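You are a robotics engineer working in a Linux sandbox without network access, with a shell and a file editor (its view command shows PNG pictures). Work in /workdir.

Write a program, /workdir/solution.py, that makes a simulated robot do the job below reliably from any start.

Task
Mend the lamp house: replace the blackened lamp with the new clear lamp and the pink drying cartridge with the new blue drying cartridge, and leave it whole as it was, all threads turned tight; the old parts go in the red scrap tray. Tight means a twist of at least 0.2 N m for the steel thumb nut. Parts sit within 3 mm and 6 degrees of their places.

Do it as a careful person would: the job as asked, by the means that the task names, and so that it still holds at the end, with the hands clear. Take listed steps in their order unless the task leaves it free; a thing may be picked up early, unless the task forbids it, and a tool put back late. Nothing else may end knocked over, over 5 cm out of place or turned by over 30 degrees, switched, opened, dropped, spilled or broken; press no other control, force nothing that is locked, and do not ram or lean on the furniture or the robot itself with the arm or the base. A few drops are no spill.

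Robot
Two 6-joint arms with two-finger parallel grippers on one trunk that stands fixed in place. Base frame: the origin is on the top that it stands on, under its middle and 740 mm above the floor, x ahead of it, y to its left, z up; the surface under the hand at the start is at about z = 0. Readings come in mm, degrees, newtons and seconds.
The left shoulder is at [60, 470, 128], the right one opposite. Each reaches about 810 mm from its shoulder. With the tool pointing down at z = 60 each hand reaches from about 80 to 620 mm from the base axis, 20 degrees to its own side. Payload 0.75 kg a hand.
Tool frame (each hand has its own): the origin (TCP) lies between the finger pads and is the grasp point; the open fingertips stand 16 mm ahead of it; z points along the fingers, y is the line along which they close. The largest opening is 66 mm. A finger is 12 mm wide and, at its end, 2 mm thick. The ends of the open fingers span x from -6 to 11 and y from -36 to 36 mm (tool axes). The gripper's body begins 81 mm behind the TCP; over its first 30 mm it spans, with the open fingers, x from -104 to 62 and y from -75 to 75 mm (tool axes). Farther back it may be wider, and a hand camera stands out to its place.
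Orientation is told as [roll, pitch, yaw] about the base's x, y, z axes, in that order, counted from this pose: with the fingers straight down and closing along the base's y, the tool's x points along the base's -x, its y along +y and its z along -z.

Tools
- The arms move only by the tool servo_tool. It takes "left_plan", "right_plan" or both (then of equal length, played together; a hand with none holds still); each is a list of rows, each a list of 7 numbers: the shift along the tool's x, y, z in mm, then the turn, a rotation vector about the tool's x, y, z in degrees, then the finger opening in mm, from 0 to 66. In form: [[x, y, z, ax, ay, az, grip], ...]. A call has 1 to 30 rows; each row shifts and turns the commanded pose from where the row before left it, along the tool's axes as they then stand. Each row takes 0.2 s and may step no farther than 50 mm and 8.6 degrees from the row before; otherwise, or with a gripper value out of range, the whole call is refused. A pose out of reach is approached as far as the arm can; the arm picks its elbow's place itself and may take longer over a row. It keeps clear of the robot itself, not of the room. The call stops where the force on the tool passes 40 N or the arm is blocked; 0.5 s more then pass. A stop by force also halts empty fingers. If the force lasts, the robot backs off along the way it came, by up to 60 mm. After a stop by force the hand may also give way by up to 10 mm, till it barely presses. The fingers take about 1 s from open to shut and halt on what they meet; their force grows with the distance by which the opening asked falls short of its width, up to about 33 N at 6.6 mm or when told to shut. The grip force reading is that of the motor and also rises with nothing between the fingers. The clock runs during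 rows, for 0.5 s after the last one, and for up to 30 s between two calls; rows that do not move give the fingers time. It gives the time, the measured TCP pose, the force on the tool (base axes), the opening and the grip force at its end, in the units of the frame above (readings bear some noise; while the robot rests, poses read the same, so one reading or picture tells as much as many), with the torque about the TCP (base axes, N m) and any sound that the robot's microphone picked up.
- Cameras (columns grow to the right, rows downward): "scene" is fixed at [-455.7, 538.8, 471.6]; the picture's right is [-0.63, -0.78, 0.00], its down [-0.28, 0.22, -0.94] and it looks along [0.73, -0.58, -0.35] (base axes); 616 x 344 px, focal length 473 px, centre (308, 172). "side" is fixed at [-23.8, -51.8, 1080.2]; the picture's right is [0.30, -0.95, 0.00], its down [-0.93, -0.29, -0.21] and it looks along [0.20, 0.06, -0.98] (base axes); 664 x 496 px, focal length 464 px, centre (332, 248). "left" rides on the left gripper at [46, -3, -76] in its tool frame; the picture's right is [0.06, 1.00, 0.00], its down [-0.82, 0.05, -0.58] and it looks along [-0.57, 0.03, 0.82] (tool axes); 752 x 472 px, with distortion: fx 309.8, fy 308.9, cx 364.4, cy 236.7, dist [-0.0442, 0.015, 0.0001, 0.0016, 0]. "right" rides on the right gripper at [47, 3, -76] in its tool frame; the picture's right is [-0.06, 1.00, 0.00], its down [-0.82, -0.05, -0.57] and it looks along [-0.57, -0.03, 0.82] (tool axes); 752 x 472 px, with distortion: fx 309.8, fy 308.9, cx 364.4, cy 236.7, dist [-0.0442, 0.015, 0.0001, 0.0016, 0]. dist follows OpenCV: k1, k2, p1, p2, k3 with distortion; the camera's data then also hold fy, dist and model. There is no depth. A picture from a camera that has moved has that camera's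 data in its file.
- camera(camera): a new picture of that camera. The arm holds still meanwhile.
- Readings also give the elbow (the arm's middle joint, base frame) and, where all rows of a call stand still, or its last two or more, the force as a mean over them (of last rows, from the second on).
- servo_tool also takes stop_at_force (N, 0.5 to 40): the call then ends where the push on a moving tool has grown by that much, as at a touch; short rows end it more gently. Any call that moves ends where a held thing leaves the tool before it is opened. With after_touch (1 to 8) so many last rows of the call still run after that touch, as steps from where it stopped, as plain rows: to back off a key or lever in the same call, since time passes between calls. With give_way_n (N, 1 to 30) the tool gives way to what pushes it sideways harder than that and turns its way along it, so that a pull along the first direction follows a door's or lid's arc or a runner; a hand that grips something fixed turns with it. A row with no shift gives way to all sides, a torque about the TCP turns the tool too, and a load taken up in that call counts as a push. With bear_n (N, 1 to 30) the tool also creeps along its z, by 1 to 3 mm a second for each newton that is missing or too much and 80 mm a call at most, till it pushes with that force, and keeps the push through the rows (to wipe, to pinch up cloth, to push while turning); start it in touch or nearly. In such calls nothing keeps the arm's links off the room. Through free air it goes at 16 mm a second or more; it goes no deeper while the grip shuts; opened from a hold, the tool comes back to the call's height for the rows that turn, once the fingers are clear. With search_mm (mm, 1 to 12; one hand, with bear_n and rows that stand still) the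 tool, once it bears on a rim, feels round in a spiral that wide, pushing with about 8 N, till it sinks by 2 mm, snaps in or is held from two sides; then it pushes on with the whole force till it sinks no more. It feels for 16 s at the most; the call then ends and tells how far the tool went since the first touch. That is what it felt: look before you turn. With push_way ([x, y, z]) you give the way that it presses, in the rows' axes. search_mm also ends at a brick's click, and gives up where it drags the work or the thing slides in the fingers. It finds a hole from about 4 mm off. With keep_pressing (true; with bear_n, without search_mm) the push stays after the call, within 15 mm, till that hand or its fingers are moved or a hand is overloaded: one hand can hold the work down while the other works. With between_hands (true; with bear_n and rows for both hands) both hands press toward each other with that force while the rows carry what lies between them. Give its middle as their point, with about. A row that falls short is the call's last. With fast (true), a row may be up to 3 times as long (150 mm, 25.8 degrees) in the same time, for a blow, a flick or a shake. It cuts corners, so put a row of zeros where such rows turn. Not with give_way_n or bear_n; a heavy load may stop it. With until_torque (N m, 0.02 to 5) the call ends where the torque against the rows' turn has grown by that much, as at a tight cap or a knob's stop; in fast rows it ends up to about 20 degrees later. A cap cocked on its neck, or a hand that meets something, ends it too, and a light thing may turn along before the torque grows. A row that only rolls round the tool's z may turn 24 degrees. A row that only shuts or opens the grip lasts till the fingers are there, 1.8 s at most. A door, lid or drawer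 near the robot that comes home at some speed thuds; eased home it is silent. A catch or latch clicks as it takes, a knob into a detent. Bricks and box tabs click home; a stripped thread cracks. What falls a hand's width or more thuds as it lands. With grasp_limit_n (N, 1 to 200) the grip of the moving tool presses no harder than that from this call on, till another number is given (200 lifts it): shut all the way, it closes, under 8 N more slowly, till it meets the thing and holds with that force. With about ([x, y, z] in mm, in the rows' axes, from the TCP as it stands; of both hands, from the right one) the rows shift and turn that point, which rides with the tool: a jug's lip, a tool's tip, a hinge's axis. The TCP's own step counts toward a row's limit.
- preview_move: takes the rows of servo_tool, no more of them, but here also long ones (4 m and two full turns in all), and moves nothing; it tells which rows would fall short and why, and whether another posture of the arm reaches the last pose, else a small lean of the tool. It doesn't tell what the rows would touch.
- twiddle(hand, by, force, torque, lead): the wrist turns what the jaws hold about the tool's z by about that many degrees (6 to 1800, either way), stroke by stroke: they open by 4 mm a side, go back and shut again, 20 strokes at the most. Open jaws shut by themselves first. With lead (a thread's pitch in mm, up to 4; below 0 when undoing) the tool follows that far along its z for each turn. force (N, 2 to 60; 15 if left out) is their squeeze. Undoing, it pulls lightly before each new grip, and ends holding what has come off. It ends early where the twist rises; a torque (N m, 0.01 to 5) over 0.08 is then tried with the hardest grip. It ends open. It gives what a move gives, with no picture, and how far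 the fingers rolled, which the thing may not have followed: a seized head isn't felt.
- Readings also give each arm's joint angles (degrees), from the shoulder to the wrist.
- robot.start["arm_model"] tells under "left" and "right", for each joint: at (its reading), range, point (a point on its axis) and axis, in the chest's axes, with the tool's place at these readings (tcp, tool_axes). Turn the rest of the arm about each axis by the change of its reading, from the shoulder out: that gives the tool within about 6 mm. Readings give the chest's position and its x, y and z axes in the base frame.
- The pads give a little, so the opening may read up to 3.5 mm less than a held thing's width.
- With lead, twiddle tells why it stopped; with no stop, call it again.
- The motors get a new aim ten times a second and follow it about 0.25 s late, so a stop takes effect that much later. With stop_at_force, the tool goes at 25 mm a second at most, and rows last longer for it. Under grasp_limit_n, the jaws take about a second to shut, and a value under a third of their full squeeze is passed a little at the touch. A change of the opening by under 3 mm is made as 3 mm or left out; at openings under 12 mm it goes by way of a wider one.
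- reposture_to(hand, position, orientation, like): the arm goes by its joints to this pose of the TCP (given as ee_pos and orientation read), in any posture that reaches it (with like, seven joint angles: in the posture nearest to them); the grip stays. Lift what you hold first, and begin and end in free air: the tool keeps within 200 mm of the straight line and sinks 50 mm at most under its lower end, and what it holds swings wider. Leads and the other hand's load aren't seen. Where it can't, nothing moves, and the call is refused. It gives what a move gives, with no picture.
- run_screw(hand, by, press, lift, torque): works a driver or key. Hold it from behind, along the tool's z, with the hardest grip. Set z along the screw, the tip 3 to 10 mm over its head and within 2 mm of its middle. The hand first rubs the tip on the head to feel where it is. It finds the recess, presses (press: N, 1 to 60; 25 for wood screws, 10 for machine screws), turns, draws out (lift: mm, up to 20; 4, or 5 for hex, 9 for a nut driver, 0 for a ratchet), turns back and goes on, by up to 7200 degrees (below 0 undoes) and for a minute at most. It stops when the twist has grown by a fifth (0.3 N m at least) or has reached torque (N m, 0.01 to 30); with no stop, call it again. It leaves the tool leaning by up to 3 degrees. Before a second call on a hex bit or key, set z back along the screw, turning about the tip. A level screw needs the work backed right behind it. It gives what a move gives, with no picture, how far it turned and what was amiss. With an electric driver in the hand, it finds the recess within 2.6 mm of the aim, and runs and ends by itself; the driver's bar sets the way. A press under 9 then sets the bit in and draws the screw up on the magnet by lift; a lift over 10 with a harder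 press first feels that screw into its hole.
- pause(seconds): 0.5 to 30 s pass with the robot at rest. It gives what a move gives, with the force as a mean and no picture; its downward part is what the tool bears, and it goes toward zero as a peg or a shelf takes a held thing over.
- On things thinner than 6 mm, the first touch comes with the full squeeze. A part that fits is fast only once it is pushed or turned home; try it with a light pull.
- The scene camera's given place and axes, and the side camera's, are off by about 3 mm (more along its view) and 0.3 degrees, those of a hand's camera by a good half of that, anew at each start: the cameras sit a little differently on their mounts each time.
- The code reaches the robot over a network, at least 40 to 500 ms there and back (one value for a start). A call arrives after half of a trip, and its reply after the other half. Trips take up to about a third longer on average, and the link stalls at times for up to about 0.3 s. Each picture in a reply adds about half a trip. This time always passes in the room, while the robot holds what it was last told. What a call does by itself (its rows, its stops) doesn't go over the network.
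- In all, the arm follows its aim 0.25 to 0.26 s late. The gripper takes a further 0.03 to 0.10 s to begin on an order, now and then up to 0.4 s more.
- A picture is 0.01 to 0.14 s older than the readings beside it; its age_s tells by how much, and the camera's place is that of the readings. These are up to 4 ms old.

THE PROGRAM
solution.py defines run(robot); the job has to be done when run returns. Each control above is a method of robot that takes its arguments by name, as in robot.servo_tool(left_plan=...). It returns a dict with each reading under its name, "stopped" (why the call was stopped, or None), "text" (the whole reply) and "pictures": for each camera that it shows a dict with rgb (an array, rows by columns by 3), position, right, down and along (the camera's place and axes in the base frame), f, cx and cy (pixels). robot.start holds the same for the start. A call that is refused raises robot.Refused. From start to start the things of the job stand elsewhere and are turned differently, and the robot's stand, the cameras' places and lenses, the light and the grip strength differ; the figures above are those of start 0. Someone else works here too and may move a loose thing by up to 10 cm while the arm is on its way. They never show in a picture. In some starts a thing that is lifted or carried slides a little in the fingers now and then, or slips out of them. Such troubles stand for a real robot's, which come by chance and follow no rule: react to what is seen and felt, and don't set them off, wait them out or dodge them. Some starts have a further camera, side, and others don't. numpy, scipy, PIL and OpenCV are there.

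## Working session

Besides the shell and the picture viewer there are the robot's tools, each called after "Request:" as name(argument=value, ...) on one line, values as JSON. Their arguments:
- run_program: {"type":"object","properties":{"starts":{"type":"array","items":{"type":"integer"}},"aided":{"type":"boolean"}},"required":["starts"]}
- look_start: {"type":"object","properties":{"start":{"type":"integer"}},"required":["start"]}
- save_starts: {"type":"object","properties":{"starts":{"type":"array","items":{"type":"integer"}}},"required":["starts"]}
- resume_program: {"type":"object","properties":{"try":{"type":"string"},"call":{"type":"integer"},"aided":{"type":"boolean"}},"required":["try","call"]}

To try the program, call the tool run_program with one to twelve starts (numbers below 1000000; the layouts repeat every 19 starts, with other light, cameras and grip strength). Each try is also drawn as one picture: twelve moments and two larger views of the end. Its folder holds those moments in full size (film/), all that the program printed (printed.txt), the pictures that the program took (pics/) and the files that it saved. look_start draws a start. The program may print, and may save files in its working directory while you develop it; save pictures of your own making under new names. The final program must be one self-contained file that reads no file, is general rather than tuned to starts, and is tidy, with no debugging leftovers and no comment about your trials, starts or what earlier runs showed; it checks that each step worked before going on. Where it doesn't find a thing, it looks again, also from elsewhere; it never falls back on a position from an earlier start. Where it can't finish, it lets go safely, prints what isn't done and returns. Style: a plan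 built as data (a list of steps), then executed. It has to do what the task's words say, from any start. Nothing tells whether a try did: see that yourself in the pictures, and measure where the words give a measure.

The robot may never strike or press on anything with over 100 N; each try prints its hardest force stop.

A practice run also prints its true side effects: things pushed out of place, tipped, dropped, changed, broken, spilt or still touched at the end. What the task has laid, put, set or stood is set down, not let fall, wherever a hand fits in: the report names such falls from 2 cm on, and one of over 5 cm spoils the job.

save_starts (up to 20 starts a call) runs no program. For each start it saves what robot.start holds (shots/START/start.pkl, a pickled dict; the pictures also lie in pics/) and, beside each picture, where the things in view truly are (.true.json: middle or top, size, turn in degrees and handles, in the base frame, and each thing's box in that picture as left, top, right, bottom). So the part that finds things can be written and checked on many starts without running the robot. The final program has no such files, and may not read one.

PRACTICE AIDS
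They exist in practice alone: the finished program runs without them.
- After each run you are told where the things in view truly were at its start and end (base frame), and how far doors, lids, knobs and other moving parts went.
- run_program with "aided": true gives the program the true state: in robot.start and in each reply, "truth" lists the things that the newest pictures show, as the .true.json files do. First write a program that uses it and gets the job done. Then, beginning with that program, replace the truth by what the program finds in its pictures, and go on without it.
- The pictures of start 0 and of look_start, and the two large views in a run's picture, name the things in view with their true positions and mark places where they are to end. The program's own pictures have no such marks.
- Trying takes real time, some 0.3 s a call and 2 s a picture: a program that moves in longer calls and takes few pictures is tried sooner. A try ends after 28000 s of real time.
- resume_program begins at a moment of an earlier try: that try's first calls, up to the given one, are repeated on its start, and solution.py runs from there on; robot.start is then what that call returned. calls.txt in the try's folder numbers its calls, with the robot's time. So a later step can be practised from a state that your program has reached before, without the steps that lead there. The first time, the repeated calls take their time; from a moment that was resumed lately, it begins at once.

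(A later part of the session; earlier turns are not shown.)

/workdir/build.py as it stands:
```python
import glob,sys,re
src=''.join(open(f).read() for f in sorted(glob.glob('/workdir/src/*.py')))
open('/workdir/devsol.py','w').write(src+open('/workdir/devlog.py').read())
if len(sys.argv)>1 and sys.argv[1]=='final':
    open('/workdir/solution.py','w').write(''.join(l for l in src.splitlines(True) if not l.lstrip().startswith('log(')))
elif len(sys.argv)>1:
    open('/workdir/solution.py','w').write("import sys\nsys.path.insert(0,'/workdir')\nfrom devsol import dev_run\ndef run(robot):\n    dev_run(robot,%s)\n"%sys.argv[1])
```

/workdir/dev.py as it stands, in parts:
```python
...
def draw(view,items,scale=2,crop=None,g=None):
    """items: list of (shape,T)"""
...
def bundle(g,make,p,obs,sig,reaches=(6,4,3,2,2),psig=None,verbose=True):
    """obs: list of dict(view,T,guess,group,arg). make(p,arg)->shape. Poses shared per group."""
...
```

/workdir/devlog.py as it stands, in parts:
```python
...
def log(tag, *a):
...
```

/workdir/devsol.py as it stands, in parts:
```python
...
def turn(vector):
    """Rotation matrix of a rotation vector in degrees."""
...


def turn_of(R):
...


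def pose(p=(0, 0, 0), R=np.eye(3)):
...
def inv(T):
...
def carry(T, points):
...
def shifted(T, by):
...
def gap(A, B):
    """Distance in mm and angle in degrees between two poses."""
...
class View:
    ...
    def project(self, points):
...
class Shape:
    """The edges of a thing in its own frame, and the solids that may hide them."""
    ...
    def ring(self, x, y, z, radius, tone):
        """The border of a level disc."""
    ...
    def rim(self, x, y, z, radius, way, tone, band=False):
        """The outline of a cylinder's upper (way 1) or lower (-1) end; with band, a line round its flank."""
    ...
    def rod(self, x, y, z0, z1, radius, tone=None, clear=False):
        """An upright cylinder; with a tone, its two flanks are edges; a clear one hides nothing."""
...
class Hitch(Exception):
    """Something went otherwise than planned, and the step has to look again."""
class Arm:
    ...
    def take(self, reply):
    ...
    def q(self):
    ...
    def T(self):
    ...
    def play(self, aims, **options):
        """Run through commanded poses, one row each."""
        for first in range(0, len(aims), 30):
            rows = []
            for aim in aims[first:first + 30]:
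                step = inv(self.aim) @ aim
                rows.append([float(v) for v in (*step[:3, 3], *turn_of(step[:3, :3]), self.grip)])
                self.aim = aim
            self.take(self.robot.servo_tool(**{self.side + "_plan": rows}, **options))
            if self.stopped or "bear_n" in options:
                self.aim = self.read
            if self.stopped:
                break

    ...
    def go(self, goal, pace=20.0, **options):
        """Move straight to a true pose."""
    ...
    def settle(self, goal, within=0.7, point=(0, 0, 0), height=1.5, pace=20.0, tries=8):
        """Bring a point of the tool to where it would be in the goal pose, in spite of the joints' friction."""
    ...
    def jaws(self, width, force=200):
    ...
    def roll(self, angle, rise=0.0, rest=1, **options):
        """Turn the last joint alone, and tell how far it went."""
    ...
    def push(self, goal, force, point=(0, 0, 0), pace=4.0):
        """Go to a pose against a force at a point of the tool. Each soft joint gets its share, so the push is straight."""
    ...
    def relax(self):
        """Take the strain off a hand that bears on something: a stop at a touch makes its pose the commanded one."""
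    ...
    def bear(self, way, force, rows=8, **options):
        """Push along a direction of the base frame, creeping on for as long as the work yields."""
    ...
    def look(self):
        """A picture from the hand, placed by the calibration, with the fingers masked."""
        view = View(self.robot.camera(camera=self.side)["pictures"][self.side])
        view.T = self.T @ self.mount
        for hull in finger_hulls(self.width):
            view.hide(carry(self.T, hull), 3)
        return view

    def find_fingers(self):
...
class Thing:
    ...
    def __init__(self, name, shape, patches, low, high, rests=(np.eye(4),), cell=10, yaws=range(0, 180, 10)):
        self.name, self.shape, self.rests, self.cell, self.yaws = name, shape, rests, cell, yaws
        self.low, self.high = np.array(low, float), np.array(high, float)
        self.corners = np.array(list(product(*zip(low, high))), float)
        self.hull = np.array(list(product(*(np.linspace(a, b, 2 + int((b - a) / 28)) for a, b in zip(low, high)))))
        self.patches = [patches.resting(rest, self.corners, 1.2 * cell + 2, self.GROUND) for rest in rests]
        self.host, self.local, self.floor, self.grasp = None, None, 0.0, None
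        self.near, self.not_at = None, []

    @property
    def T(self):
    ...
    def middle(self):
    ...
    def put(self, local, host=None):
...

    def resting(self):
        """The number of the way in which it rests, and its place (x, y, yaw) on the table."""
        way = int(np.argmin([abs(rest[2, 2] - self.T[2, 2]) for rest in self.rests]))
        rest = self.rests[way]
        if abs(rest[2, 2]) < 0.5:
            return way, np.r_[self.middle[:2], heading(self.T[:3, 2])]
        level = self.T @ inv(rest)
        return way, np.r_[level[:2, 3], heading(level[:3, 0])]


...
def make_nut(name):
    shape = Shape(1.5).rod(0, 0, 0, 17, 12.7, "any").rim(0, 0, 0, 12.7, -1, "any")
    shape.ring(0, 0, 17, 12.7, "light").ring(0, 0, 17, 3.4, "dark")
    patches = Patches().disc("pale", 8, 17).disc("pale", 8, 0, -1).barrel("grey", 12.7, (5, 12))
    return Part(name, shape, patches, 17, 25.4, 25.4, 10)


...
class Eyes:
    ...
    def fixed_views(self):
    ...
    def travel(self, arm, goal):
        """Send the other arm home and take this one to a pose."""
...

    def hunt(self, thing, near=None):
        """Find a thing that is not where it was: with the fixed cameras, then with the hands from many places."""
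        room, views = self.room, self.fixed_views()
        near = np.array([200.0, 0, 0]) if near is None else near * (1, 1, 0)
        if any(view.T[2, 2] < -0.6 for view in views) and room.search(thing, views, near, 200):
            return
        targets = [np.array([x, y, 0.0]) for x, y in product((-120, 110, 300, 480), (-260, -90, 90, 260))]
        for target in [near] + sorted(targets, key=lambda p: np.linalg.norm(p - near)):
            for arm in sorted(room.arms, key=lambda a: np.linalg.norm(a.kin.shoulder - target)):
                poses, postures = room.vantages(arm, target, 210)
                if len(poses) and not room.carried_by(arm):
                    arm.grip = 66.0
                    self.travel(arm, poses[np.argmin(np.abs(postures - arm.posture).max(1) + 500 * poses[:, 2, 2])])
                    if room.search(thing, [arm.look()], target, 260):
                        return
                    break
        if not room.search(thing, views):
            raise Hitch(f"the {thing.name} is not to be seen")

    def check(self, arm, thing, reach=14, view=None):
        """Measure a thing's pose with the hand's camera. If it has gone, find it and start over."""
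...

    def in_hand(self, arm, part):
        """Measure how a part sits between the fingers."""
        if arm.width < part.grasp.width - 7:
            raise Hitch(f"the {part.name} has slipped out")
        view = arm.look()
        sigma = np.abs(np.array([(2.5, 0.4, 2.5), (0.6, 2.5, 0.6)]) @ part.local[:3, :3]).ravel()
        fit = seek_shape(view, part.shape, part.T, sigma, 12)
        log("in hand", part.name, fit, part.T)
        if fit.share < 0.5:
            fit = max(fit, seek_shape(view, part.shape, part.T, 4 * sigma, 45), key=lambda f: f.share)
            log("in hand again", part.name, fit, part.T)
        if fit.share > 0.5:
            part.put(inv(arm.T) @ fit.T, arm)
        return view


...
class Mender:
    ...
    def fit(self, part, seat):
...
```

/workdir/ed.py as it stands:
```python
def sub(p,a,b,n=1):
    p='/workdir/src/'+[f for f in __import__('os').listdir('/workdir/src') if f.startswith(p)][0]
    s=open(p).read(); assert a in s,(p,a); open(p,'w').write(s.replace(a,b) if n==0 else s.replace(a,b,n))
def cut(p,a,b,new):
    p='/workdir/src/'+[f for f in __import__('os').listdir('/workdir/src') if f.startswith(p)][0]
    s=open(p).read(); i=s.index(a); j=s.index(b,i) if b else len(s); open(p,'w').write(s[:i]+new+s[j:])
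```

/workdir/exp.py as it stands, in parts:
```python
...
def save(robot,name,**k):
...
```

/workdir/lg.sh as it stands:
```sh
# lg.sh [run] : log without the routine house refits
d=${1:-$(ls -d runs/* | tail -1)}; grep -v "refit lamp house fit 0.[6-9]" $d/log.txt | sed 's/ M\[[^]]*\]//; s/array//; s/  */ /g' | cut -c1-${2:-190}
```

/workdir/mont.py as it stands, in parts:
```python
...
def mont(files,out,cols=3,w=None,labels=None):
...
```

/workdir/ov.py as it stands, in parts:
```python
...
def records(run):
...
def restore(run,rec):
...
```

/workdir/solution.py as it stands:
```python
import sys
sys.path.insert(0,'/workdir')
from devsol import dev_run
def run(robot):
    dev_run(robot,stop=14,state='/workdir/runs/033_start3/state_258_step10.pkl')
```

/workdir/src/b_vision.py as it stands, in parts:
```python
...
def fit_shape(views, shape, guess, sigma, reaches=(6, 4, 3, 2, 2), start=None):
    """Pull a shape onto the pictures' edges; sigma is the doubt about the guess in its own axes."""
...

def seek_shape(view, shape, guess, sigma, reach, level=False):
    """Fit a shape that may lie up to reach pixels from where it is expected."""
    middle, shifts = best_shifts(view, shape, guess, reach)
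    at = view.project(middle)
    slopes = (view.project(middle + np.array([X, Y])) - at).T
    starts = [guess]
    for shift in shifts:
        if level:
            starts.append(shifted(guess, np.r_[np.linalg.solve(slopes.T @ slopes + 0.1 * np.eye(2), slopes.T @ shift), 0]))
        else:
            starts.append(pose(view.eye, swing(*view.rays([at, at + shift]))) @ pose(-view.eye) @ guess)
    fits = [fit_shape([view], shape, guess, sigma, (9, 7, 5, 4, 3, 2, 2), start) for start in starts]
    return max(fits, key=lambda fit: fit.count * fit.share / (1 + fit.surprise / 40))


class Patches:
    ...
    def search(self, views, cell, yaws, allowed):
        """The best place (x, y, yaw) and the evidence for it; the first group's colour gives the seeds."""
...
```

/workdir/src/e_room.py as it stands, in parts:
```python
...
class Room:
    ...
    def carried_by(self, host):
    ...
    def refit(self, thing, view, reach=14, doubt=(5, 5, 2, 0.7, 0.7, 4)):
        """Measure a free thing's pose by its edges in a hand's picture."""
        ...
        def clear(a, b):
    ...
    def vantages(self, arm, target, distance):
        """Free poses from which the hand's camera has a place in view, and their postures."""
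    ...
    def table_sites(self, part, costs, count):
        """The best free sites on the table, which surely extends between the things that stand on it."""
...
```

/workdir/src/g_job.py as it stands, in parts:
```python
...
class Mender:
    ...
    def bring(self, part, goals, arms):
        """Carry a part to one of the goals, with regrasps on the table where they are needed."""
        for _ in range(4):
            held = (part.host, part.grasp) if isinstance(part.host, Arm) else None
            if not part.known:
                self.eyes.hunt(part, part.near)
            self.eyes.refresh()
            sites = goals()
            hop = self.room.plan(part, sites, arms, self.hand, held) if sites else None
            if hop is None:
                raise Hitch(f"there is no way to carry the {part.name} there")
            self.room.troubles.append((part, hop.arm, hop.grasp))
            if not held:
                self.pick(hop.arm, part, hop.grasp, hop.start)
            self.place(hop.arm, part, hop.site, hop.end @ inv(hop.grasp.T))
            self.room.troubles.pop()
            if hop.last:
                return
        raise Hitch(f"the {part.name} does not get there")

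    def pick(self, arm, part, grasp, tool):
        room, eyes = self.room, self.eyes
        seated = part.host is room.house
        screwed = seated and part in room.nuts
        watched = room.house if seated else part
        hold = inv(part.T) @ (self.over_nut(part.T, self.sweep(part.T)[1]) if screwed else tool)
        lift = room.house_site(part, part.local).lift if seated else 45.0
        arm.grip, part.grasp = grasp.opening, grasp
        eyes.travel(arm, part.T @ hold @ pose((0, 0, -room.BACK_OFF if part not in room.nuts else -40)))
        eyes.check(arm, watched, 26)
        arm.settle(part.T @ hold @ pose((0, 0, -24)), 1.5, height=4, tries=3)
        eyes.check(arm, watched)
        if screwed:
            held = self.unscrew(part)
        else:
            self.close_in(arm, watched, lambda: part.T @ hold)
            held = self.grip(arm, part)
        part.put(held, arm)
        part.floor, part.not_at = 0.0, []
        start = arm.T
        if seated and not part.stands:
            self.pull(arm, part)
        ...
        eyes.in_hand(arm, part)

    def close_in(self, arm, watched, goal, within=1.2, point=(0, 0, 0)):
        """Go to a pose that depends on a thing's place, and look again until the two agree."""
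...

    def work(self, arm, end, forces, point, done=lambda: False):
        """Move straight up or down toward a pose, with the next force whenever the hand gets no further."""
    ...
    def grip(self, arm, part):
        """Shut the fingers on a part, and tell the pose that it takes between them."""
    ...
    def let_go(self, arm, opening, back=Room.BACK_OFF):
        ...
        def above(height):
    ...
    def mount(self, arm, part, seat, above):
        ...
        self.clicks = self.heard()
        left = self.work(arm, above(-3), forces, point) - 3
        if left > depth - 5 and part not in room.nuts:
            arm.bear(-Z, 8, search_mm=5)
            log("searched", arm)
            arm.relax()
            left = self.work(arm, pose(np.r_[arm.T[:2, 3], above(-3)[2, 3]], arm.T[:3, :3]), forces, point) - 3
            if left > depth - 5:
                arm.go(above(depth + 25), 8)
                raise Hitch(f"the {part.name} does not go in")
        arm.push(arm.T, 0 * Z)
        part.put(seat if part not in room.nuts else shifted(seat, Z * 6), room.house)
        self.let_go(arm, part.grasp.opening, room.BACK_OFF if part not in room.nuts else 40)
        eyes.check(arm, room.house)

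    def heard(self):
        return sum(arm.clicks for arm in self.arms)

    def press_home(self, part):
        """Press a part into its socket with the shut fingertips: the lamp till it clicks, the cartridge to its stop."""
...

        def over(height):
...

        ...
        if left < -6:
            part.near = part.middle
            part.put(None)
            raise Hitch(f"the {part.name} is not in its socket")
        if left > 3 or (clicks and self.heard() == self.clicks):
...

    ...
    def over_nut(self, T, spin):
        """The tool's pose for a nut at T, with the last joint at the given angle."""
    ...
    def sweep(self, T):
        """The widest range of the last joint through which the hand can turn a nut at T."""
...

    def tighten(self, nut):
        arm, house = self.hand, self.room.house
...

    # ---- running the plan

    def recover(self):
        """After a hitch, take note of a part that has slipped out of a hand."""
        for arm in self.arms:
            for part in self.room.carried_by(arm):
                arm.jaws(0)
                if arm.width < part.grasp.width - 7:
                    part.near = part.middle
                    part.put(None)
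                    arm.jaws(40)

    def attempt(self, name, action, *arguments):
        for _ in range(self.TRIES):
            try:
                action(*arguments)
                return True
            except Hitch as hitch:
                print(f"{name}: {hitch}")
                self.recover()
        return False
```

```bash
cd /workdir && python3 ov.py 034 334:0 338:0 341:0 390:0 && bash lg.sh "" 150 | tail -3
```

```text
[451|488] work 2 6.90 p[177.6 72.7 121.2] w9.4 F[-0.1 -1.6 3.7] 
[452|488] work 2 6.70 p[177.6 72.6 121. ] w9.4 F[ 0.2 -2.4 5. ] 
[453|488] work 4 5.60 p[177.8 72.7 119.9] w9.4 F[ 1.4 -4.3 11.9] 
```

View /workdir/v/a.png

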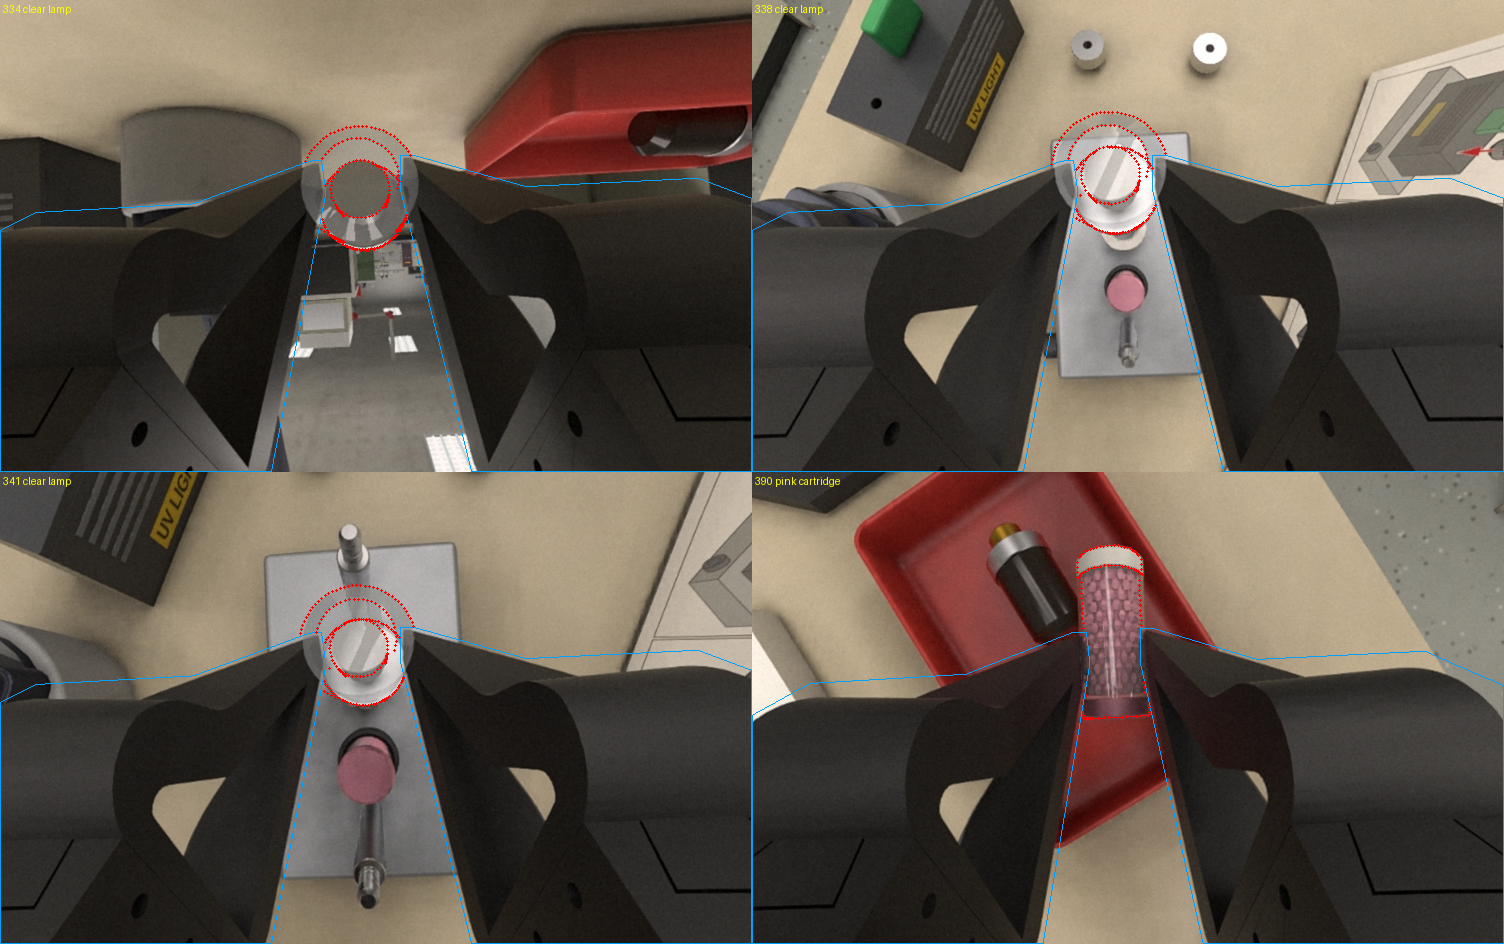

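```bash
cd /workdir && cat > t11.py <<'E'
from ov import *
import time
run='runs/034_start3'
for rec in records(run):
    if rec['tag']=='in hand':
        job,arm,view,part=restore(run,rec); part.local=inv(arm.T)@rec['guess']
        t=time.time()
        sigma = np.abs(np.array([(4, 0.4, 4), (0.6, 4, 0.6)]) @ part.local[:3, :3]).ravel()
        starts=[arm.T@pose((x,0,16+z),turn(Y*a))@pose((0,0,-16))@part.local for x,z,a in [(0,0,0),(0,5,0),(0,10,0),(4,3,0),(-4,3,0),(0,0,8),(0,0,-8)]]
        fits=[fit_shape([view],part.shape,part.T,sigma,(9,7,5,4,3,2,2),s) for s in starts]
        f=max(fits,key=lambda fit: fit.count * fit.share / (1 + fit.surprise / 40))
        c=Z*part.high[2]/2
        print(rec['pic'],part.name,' '.join('%.2f'%f.share for f in fits),'best',fits.index(f),(carry(inv(arm.T)@f.T,c)-carry(part.local,c)),'vs logged',carry(f.T,c)-carry(rec['fit'],c),'%.1f'%gap(f.T,rec['fit'])[1],'%.2fs'%(time.time()-t))
E
python3 t11.py
```

```text
311 clear lamp 0.75 0.75 0.75 0.25 0.76 0.75 0.76 best 4 [ 0.8 -0.1 -0.8] vs logged [-0. -0.  0.] 0.0 0.11s
313 clear lamp 0.71 0.71 0.71 0.27 0.35 0.70 0.71 best 0 [0. 0. 0.] vs logged [ 0. -0.  0.] 0.0 0.11s
334 clear lamp 0.59 0.59 0.10 0.36 0.58 0.38 0.59 best 0 [-0.3 -0.1 -0.4] vs logged [ 0.1 -0.   0. ] 0.2 0.11s
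338 clear lamp 0.25 0.55 0.54 0.55 0.28 0.27 0.45 best 3 [ 3.5 -0.1  3.5] vs logged [-0.   0.  -0.3] 0.1 0.11s
341 clear lamp 0.65 0.68 0.36 0.38 0.61 0.32 0.47 best 1 [-1.1  0.1  1.9] vs logged [-0.   0.3 -1.8] 1.4 0.11s
387 pink cartridge 0.56 0.56 0.56 0.36 0.56 0.56 0.56 best 6 [ 0.4 -0.1  0.1] vs logged [-0.  0. -0.] 0.7 0.09s
390 pink cartridge 0.46 0.45 0.45 0.03 0.17 0.45 0.45 best 0 [0.3 0.  0.3] vs logged [0.  0.  0.1] 0.3 0.09s
407 blue cartridge 0.62 0.62 0.62 0.18 0.62 0.62 0.62 best 4 [ 0.  -0.1 -0.7] vs logged [-0.  0.  0.] 0.0 0.09s
409 blue cartridge 0.65 0.65 0.67 0.29 0.65 0.65 0.66 best 2 [ 0.1  0.1 -0.4] vs logged [-0. -0.  0.] 0.3 0.09s
428 blue cartridge 0.93 0.93 0.93 0.03 0.93 0.93 0.93 best 5 [-0.2 -0.2 -0.2] vs logged [-0. -0.  0.] 0.1 0.09s
431 blue cartridge 0.76 0.74 0.74 0.10 0.74 0.74 0.74 best 1 [-0.1 -0.  -0.1] vs logged [ 0.  -0.1  0. ] 0.2 0.08s
435 blue cartridge 0.84 0.84 0.82 0.12 0.82 0.80 0.82 best 1 [0.4 0.  0.3] vs logged [-0.  0.  0.] 0.1 0.08s
484 hood 0.85 0.85 0.85 0.84 0.85 0.85 0.84 best 4 [-0.8  0.1 -0.1] vs logged [-0. -0.  0.] 0.0 0.09s
486 hood 0.79 0.79 0.79 0.79 0.79 0.79 0.79 best 3 [ 0.   0.  -0.1] vs logged [-0. -0.  0.] 0.0 0.09s
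488 hood 0.94 0.94 0.94 0.95 0.60 0.94 0.94 best 3 [ 0. -0.  0.] vs logged [-0. -0. -0.] 0.0 0.09s
```

```bash
cd /workdir && python3 - <<'E'
from ed import *
cut('f','        sigma = np.abs(np.array([(2.5, 0.4, 2.5)','        return view\n' if False else None,'''        sigma = np.abs(np.array([(3.5, 0.4, 3.5), (0.6, 3.5, 0.6)]) @ part.local[:3, :3]).ravel()
        slides = [pose((x, 0, 16 + z), turn(Y * angle)) @ pose(-16 * Z)
                  for x, z, angle in ((0, 0, 0), (0, 5, 0), (0, 10, 0), (4, 3, 0), (-4, 3, 0), (0, 0, 8), (0, 0, -8))]
        fit = best_fit(view, part.shape, part.T, sigma, [arm.T @ slide @ part.local for slide in slides])
        log("in hand", part.name, fit, part.T)
        if fit.share < 0.43:
            fit = seek_shape(view, part.shape, part.T, 3 * sigma, 45)
            log("in hand again", part.name, fit, part.T)
        if fit.share > 0.43:
            part.put(inv(arm.T) @ fit.T, arm)
        return view
''')
sub('b','''    fits = [fit_shape([view], shape, guess, sigma, (9, 7, 5, 4, 3, 2, 2), start) for start in starts]
    return max(fits, key=lambda fit: fit.count * fit.share / (1 + fit.surprise / 40))
''','''    return best_fit(view, shape, guess, sigma, starts)
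''')
sub('b','''def seek_shape(''','''def best_fit(view, shape, guess, sigma, starts):
    fits = [fit_shape([view], shape, guess, sigma, (9, 7, 5, 4, 3, 2, 2), start) for start in starts]
    return max(fits, key=lambda fit: fit.count * fit.share / (1 + fit.surprise / 40))


def seek_shape(''')
cut('g','''        left = self.work(arm, above(-3), forces, point) - 3
''','''    def heard(''','''        left = self.work(arm, above(-3), forces, point) - 3
        if part in room.nuts:
            return self.start_thread(part, seat)
        if left > 4:
            arm.bear(-Z, 8, search_mm=5)
            sunk = "sank" in arm.text
            log("searched", arm.stopped)
            arm.relax()
            left = self.work(arm, pose(np.r_[arm.T[:2, 3], above(-3)[2, 3]], arm.T[:3, :3]), forces, point) - 3
            if left > depth - (2 if sunk else 5):
                arm.go(above(depth + 25), 8)
                raise Hitch(f"the {part.name} does not go in")
        arm.push(arm.T, 0 * Z)
        part.put(seat, room.house)
        self.let_go(arm, part.grasp.opening)
        eyes.check(arm, room.house)

''')
cut('g','''    def tighten(self, nut):''','''    # ---- running the plan''','''    def start_thread(self, nut, seat):
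        """Turn a nut onto its stud, and let go of it only when a light pull shows that the thread holds."""
        arm, house = self.hand, self.room.house
        start = arm.T
        turned = arm.roll(self.sweep(house.T @ seat)[1] - arm.q[5], bear_n=3, until_torque=0.3)
        log("first stroke", turned, arm.T[2, 3] - start[2, 3], arm)
        cocked, before = bool(arm.stopped), arm.T[2, 3]
        if cocked:
            arm.roll(-turned - 10, rest=3, bear_n=2, push_way=[0, 0, -1])
        else:
            arm.bear(Z, 3, 10)
        log("tug", arm.T[2, 3] - before, arm)
        if cocked or arm.T[2, 3] - before > 3.5:
            arm.go(shifted(arm.T, Z * 25), 6)
            raise Hitch("a thumb nut does not take the thread")
        nut.put(shifted(seat, Z * (6 - turned / 360)), house)
        arm.jaws(nut.grasp.opening - 2)

    def tighten(self, nut):
        arm, house = self.hand, self.room.house
        low, high = self.sweep(nut.T)
        for stroke in range(int(9 * 360 / (high - low))):
            arm.roll(low - arm.q[5])
            self.close_in(arm, house, lambda: self.over_nut(nut.T, low), 1.3)
            self.grip(arm, nut)
            before = arm.T[2, 3]
            turned = arm.roll(high - arm.q[5], (low - high) / 360, until_torque=0.3)
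            log("stroke", turned, arm.T[2, 3] - before, arm)
            nut.local = shifted(nut.local, Z * max(-turned / 360, 96 - nut.local[2, 3]))
            if arm.stopped:
                log("mark", "tight")
                return self.let_go(arm, nut.grasp.opening, 40)
            arm.jaws(nut.grasp.opening - 2)
        self.let_go(arm, nut.grasp.opening, 40)
        raise Hitch("a thumb nut does not get tight")

''')
E
sed -i 's/ M\\\[\[^\]\]\*\\\]\/\/; //' lg.sh; cat > lg.sh <<'E'
# lg.sh [run] [width] [from line pattern]: log without routine refits
d=${1:-$(ls -d runs/* | tail -1)}; [ -d "$d" ] || d=$(ls -d runs/$d*)
grep -v "refit .* fit 0.[6-9]\|refit .* fit 1.00\| miss " $d/log.txt | sed 's/array//; s/  */ /g' | cut -c1-${2:-160}
E
ls runs/034_start3/*.pkl; python3 build.py "state='/workdir/runs/034_start3/state_457_end.pkl'"
```

```text
runs/034_start3/fits.pkl
runs/034_start3/state_258_step10.pkl
runs/034_start3/state_302_mount.pkl
runs/034_start3/state_321_step11.pkl
runs/034_start3/state_350_step12.pkl
runs/034_start3/state_397_mount.pkl
runs/034_start3/state_426_step13.pkl
runs/034_start3/state_446_mount.pkl
runs/034_start3/state_457_end.pkl
```

Request:
resume_program(try="runs/034_start3", call=457, aided=true)

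```text
start 3: the program ran to its end; ended at 1093 s after 161 calls; force stops 0; side effects: none; picture: runs/035_start3/film.png
truly, at the start (base frame, mm): lamp house base middle [175.0, 71.0, 52.0], turned -64.0 degrees; lamp hood middle [180.0, 73.0, 75.0], turned -64.0 degrees; blue drying cartridge middle [257.0, -110.0, 10.0], turned 161.0 degrees; clear lamp middle [175.0, -81.0, 14.0], turned 24.0 degrees; steel thumb nut middle [159.0, 117.0, 104.0], turned -64.0 degrees; steel thumb nut middle [201.0, 30.0, 104.0], turned -64.0 degrees; lamp scrap top [30.0, -240.0, 4.0], turned -90.0 degrees; leaflet middle [404.0, 73.0, 133.0], turned -89.0 degrees; spares holder middle [180.0, -240.0, 10.0], turned -90.0 degrees; red scrap tray middle [30.0, -240.0, 15.0], turned -90.0 degrees
truly, at the end (base frame, mm): lamp house base middle [173.0, 75.0, 52.0], turned -66.0 degrees; lamp hood middle [177.0, 78.0, 75.0], turned -65.0 degrees; steel thumb nut middle [197.0, 33.0, 104.0], turned 59.0 degrees; steel thumb nut middle [158.0, 121.0, 104.0], turned 30.0 degrees; blackened lamp middle [26.0, -263.0, 18.0], turned 171.0 degrees; pink drying cartridge middle [12.0, -218.0, 14.0], turned 150.0 degrees; lamp scrap top [30.0, -241.0, 4.0], turned -90.0 degrees; spares holder middle [180.0, -240.0, 10.0], turned -90.0 degrees; red scrap tray middle [30.0, -241.0, 15.0], turned -90.0 degrees
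calls 618 wall 305 cpu 10
```

```bash
cd /workdir && bash lg.sh | grep -v " grip " | head -70
```

```text
[457|] STEP 14 put on and tighten a thumb nut cpu 0 wall 0
[459|512] plan thumb nut left g0->(([157., 119., 95.]), 'S') last=True 0.70
[468|521] in hand thumb nut fit 0.75/83 [ 2.8 0.1 -1.1] [-0.1 -3.7 -0. ] @[ 89.3 211.2 41.3] T:err[-0.6 -3.4 -2.2] tilt 2.9/1
[470|523] in hand thumb nut fit 0.66/73 [-0.5 0. 0.7] [ 0.1 -0.3 0. ] @[155.6 117.5 128.3] T:err[-1.3 -0.6 -2.2] tilt 1.0/3
[473|526] in hand thumb nut fit 0.65/71 [ 0.1 -0. -0.2] [ 0.1 -0.2 0. ] @[156.5 118.8 124. ] T:err[-1.4 -0.2 -2.5] tilt 0.3/4
[479|532] mark mount
[480|532] work 2 10.84 p[157.1 118.5 128.3] w24.4 F[-1.3 1.2 0.7] M[-0.07, -0.01, 0.1] 
[481|532] work 2 7.93 p[157.2 118.5 125.4] w24.4 F[-0.8 -1.3 4.8] M[0.17, 0.03, 0.07] 
[482|532] work 2 7.94 p[157.2 118.5 125.4] w24.4 F[-0.3 -0.8 11.5] M[0.26, 0.06, 0.04] 
[483|532] first stroke 328.40 -3.41 p[157. 118. 122.] w24.6 F[-1.2 -0.9 7.7] M[0.13, 0.01, 0.15] 
[484|532] tug 0.09 p[157. 118.3 122.1] w24.6 F[-0.2 -3. -8.3] M[-0.13, -0.14, 0.1] 
[489|543] refit lamp house fit 0.58/134 [-0.3 1.1 -0.6] [0.4 0.3 0.5] @[177.7 74.9 -0.6]
[491|543] stroke 329.68 -0.41 p[155.9 118.8 123. ] w25.0 F[-1.9 0.9 4.9] M[0.29, -0.09, 0.11] 
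[495|549] refit lamp house fit 0.58/139 [-0.5 0.3 -0.9] [0.4 0.4 0.1] @[177.7 75.5 -0.9]
[497|549] stroke 328.89 -1.11 p[156.4 118. 121.9] w25.0 F[-0.8 2.8 0.4] M[-0.25, 0.15, 0.09] 
[505|557] stroke 329.38 -0.71 p[155.4 120.6 120.8] w25.0 F[-1.3 -3. 0.3] M[-0.08, 0.02, 0.11] 
[513|566] stroke 329.50 -0.60 p[156.5 119. 120.8] w24.4 F[-1.7 6.7 0.2] M[-0.08, -0.16, 0.14] 
[520|573] stroke 329.77 -0.59 p[155.8 120.1 119.5] w24.4 F[ 0.9 -4.5 1.3] M[-0.09, 0.16, 0.12] 
[528|581] ! stopped in row 15 (left hand): the torque grew by the amount asked
[528|581] stroke 261.64 -0.19 p[161.8 120. 118.3] w23.7 F[ 2.6 0.7 -1.2] M[-0.09, 0.07, -0.34] 
[528|581] mark tight
[530|581] STEP 15 put on and tighten a thumb nut cpu 4 wall 140
[532|587] plan thumb nut left g0->(([196., 32., 95.]), 'S') last=True 0.48
[541|596] in hand thumb nut fit 0.60/65 [ 2.6 -0.1 -2.1] [ 0.1 -3.2 0. ] @[178.8 242. 39.2] T:err[ 1.6 -3.7 -3.3] tilt 3.0/0
[544|599] in hand thumb nut fit 0.79/85 [-0.2 0.1 0.6] [ 0.1 -0. 0. ] @[197.8 32.1 130.6] T:err[-2.2 -0. -2.9] tilt 1.1/3
[546|601] in hand thumb nut fit 0.79/85 [ 0.2 0. -0.1] [ 0.1 -0.5 -0. ] @[195.6 33.9 120.7] T:err[-2.3 -0.2 -3.8] tilt 0.6/4
[548|603] mark mount
[549|603] work 2 11.56 p[194.5 35.1 130. ] w24.3 F[-1.3 0.4 1.2] M[-0.05, -0.04, 0.09] 
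[550|603] work 2 7.95 p[194.6 35.4 126.4] w24.3 F[-0.2 0.4 1.5] M[0.08, -0.01, 0.07] 
[551|603] work 2 6.05 p[195.1 35.1 124.5] w24.3 F[ 0.2 -1.1 7.9] M[0.1, 0.05, 0.06] 
[552|603] work 2 5.96 p[195.1 35.2 124.4] w24.3 F[ 0.9 -2. 10.4] M[0.22, 0.08, 0.02] 
[553|603] first stroke 328.35 -3.91 p[193.8 33.9 120.5] w24.4 F[-0.2 -0.8 3.3] M[-0.06, -0.01, 0.15] 
[554|603] tug 0.10 p[193.8 33.9 120.6] w24.4 F[-0.8 -2.1 -5.8] M[-0.03, -0.14, 0.06] 
[562|618] refit lamp house fit 0.59/286 [-0. -0.1 -0.1] [ 0. -0.7 -1.1] @[175.2 77.1 -0.1]
[572|626] stroke 329.25 -0.91 p[193.8 32.8 125.2] w24.4 F[-2.4 8.5 -0.2] M[-0.25, 0.14, 0.09] 
[581|635] stroke 330.06 -0.50 p[194. 32.8 122. ] w24.3 F[-0.2 -0.7 -0.6] M[-0.08, -0.05, 0.1] 
[587|641] stroke 329.76 -0.80 p[194. 33.1 122. ] w24.3 F[ 1.5 -4.2 5.1] M[-0.06, 0.08, 0.11] 
[594|651] refit lamp house fit 0.58/281 [ 0. 0.1 -0.1] [ 0.1 -0.8 -0. ] @[175.7 77.1 -0.1]
[596|651] stroke 330.07 -0.90 p[194.4 32.3 120.4] w24.3 F[0.2 0.9 5.8] M[-0.05, 0.15, 0.12] 
[605|660] stroke 329.69 -0.40 p[194.7 31.6 122.3] w24.2 F[ 1. -7.2 0.3] M[-0.01, 0.19, 0.11] 
[612|669] refit lamp house fit 0.58/280 [ 0.2 -0. -0. ] [ 0.1 -0.7 0. ] @[175.5 76.9 -0. ]
[614|669] ! stopped in row 16 (left hand): the torque grew by the amount asked
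[614|669] stroke 324.14 -0.80 p[194.6 31.9 118.1] w24.7 F[-0.7 3.1 -3.5] M[-0.13, -0.03, -0.26] 
[614|669] mark tight
[616|669] STEP 16 put the lamp house back cpu 9 wall 300
[616|669] STEP 17 take the hands clear cpu 9 wall 300
```

```bash
cd /workdir
S=2 N=2 python3 ov.py 035 521:0 601:0 && python3 -c "
from PIL import Image
im=Image.open('/workdir/v/a.png'); W=im.width//2
o=Image.new('RGB',(1400,560))
for k in (0,1): o.paste(im.crop((k*W+540,160,k*W+890,440)).resize((700,560),Image.LANCZOS),(700*k,0))
o.save('/workdir/v/a.png')"
```

```text
(no output)
```

View /workdir/v/a.png

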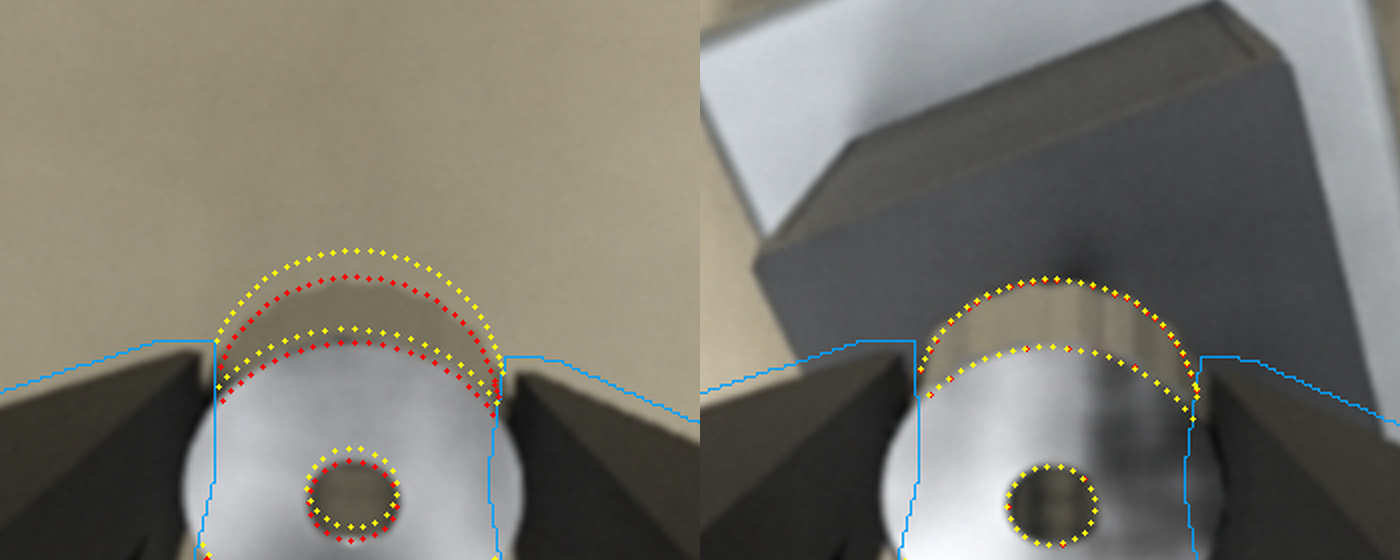

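```bash
cd /workdir && cat > t12.py <<'E'
from ov import *
import devsol
run='runs/035_start3'
def make(p,arg=None):
    rt,rb,zb,rh=p
    s=Shape(1.5).rod(0,0,zb,17,rt,"any").rim(0,0,zb,rb,-1,"any")
    return s.ring(0,0,17,rt,"light").ring(0,0,17,rh,"dark")
obs=[]
for rec in records(run):
    if rec['name']=='thumb nut' and (rec['tag']=='refit' or rec['pic'] in ('521','596')):
        job,arm,view,part=restore(run,rec)
        T=rec['fit']; T=pose(T[:3,3]*(1,1,rec['tag']!='refit'))
        obs.append(dict(view=view,T=T,group=rec['pic']))
print(len(obs))
p,Ts=dev.bundle(vars(devsol),make,(12.7,12.7,0,3.4),obs,(3,3,1.0,0.4,0.4,1),(6,4,3,2,2,2))
for k,T in Ts.items(): print(k,T[:3,3],turn_of(T[:3,:3]))
ims=[]
for o in obs[:4]:
    c=o['view'].project(carry(Ts[o['group']],Z*9)); ims.append(dev.draw(o['view'],[(make(p),Ts[o['group']])],3,(c[0]-60,c[1]-60,c[0]+60,c[1]+60)))
mont(ims,'v/a.png',4)
E
python3 t12.py
```

```text
8
6 [12.6 12.6  2.8  3.4] 0.49
4 [12.6 12.6  3.7  3.4] 0.75
3 [12.6 12.7  4.3  3.4] 0.84
2 [12.6 12.7  4.4  3.4] 0.85
2 [12.6 12.7  4.5  3.4] 0.85
2 [12.6 12.7  4.5  3.4] 0.85
sd [0.1 0.1 0.5 0. ]
514 [ 90.3 211.2  -0.3] [-0.  0.  0.]
516 [ 90.3 211.3  -0.4] [ 0. -0.  0.]
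518 [ 90.3 211.1  -0.8] [-0.1 -0.  -0. ]
521 [ 89.4 212.9  42.6] [ 0.1 -0.   0. ]
589 [179.3 242.3  -0.6] [-0.  0. -0.]
591 [179.2 242.   -0.1] [-0. -0.  0.]
593 [179.2 241.9  -0.6] [-0.  -0.1  0. ]
596 [177.8 243.7  40.9] [0.1 0.1 0. ]
```

View /workdir/v/a.png

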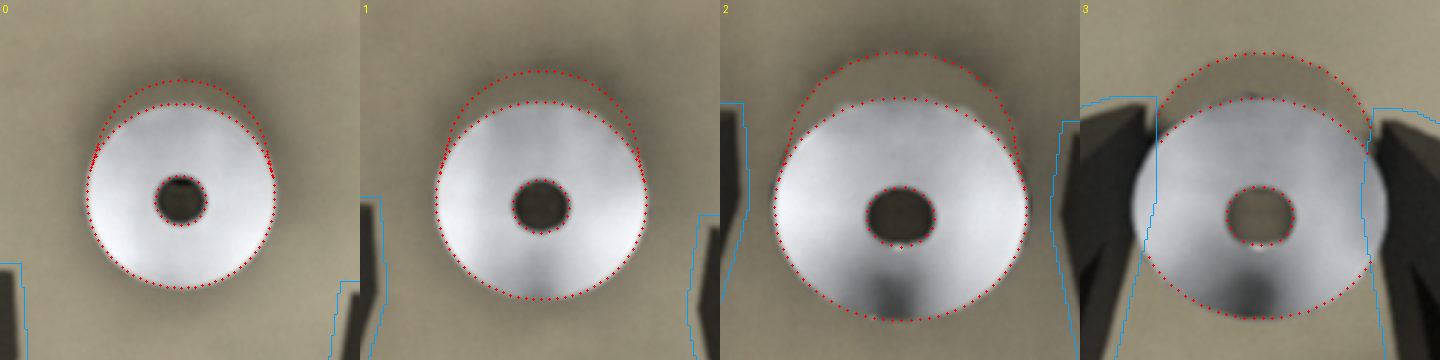

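```bash
cd /workdir && python3 - <<'E'
from ed import *
sub('d','''Shape(1.5).rod(0, 0, 0, 17, 12.7, "any").rim(0, 0, 0, 12.7, -1, "any")
    shape.ring(0, 0, 17, 12.7, "light")''','''Shape(1.5).rod(0, 0, 0, 4.5, 8).rod(0, 0, 4.5, 17, 12.65, "any").rim(0, 0, 4.5, 12.65, -1, "any")
    shape.ring(0, 0, 17, 12.6, "light")''')
sub('d','''        self.near, self.not_at = None, []
''','''        self.near, self.not_at, self.doubted = None, [], False
''')
sub('d','''    def resting(self):''','''    def lose(self):
        self.near = self.middle
        self.put(None)

    def resting(self):''')
cut('c','''        for first in range(0, len(aims), 30):''','''            if self.stopped or "bear_n" in options:''','''        for first in range(0, len(aims), 30):
            chain = [self.aim] + aims[first:first + 30]
            steps = [inv(a) @ b for a, b in zip(chain, chain[1:])]
            rows = [[float(v) for v in (*step[:3, 3], *turn_of(step[:3, :3]), self.grip)] for step in steps]
            try:
                self.take(self.robot.servo_tool(**{self.side + "_plan": rows}, **options))
            except self.robot.Refused as refusal:
                raise Hitch(f"a move was refused: {refusal}") from refusal
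            self.aim = chain[-1]
''')
cut('f','''    def hunt(self''','''    def in_hand(''','''    def hunt(self, thing):
        """Find a thing that is not where it was: with the fixed cameras, then with the hands from many places."""
        room, views = self.room, self.fixed_views()
        near = thing.middle if thing.known else thing.near
        near = np.array([200.0, 0, 0]) if near is None else near * (1, 1, 0)
        if any(view.T[2, 2] < -0.6 for view in views) and room.search(thing, views, near, 200):
            return
        targets = [np.array([x, y, 0.0]) for x, y in product((-120, 110, 300, 480), (-260, -90, 90, 260))]
        for target in [near] + sorted(targets, key=lambda p: np.linalg.norm(p - near)):
            for arm in sorted(room.arms, key=lambda a: np.linalg.norm(a.kin.shoulder - target)):
                poses, postures = room.vantages(arm, target, 210)
                if len(poses) and room.hood.host is not arm:
                    arm.grip = arm.grip if room.carried_by(arm) else 66.0
                    self.travel(arm, poses[np.argmin(np.abs(postures - arm.posture).max(1) + 500 * poses[:, 2, 2])])
                    if room.search(thing, [arm.look()], target, 260):
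                        return
                    break
        if not room.search(thing, views):
            raise Hitch(f"the {thing.name} is not to be seen")

    def check(self, arm, thing, reach=14, view=None):
        """Measure a thing's pose with the hand's camera. If it has moved or gone, the step starts over."""
        view = view or arm.look()
        before = thing.T
        if not self.room.refit(thing, view, reach):
            if not (self.room.search(thing, [view], thing.middle, 140) and self.room.refit(thing, view)):
                thing.put(before)
                thing.doubted = not isinstance(thing, Part)
                if not thing.doubted:
                    thing.not_at = thing.not_at[-1:] + [thing.middle[:2]]
                    thing.lose()
                raise Hitch(f"the {thing.name} is not where it was")
        far, angle = gap(before, thing.T)
        if far > 22 or angle > 22:
            raise Hitch(f"the {thing.name} has moved")
        return view

''')
sub('g','self.eyes.hunt(part, part.near)','self.eyes.hunt(part)')
sub('g','''        arm.grip, part.grasp = grasp.opening, grasp
        eyes.travel(arm, part.T @ hold @ pose((0, 0, -room.BACK_OFF if part not in room.nuts else -40)))
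        eyes.check(arm, watched, 26)
        arm.settle(part.T @ hold @ pose((0, 0, -24)), 1.5, height=4, tries=3)
        eyes.check(arm, watched)
        if screwed:''','''        arm.grip, part.grasp = grasp.opening, grasp
        self.approach(arm, watched, lambda: part.T @ hold, 40 if part in room.nuts else room.BACK_OFF)
        if screwed:''')
sub('g','''    def close_in(self''','''    def approach(self, arm, watched, goal, back):
        """Come up to a pose that depends on a thing's place along the fingers, with two looks on the way."""
        self.eyes.travel(arm, goal() @ pose(-back * Z))
        self.eyes.check(arm, watched, 26)
        arm.settle(goal() @ pose(-24 * Z), 1.5, height=4, tries=3)
        self.eyes.check(arm, watched)

    def close_in(self''')
sub('g','''            part.near = part.middle
            part.put(None)
            raise Hitch(f"the {part.name} is not in its socket")''','''            part.lose()
            raise Hitch(f"the {part.name} is not in its socket")''')
sub('g','''        low, high = self.sweep(nut.T)
        for stroke in range(int(9 * 360 / (high - low))):
            arm.roll(low - arm.q[5])
''','''        low, high = self.sweep(nut.T)
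        if gap(arm.T, self.over_nut(nut.T, low))[0] > 10:
            arm.grip = nut.grasp.opening
            self.approach(arm, house, lambda: self.over_nut(nut.T, low), 40)
        for _ in range(int(9 * 360 / (high - low))):
            arm.roll(low - arm.q[5])
''')
sub('g','''                log("mark", "tight")
''','')
cut('g','''    def recover(self):''',None,'''    def recover(self):
        """After a hitch, take note of a part that has slipped out of a hand, and find what is in doubt."""
        for arm in self.arms:
            for part in self.room.carried_by(arm):
                arm.jaws(0)
                if arm.width < part.grasp.width - 7:
                    part.lose()
                    arm.jaws(40)
        for thing in self.room.things:
            if thing.doubted:
                thing.doubted = False
                self.eyes.hunt(thing)

    def attempt(self, name, action, *arguments):
        for tried in range(self.TRIES):
            try:
                if tried:
                    self.recover()
                action(*arguments)
                return True
            except Hitch as hitch:
                print(f"{name}: {hitch}")
                log("HITCH", hitch)
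        return False

    def let_go_of_all(self):
        for arm in self.arms:
            for part in self.room.carried_by(arm):
                self.bring(part, lambda: self.room.table_sites(
                    part, lambda spots: np.linalg.norm(spots - part.middle, axis=1) / 100, 60), [arm])
        self.clear()


def run(robot):
    mender = Mender(robot)
    steps = mender.steps()
    while steps and mender.attempt(*steps[0]):
        steps.pop(0)
    if steps:
        mender.attempt("let go safely", mender.let_go_of_all)
        print("Not done: " + "; ".join(name for name, *_ in steps) + ".")
    else:
        print("The lamp house is mended.")
''')
E
python3 build.py "" && cat solution.py
```

```text
import sys
sys.path.insert(0,'/workdir')
from devsol import dev_run
def run(robot):
    dev_run(robot,)
```

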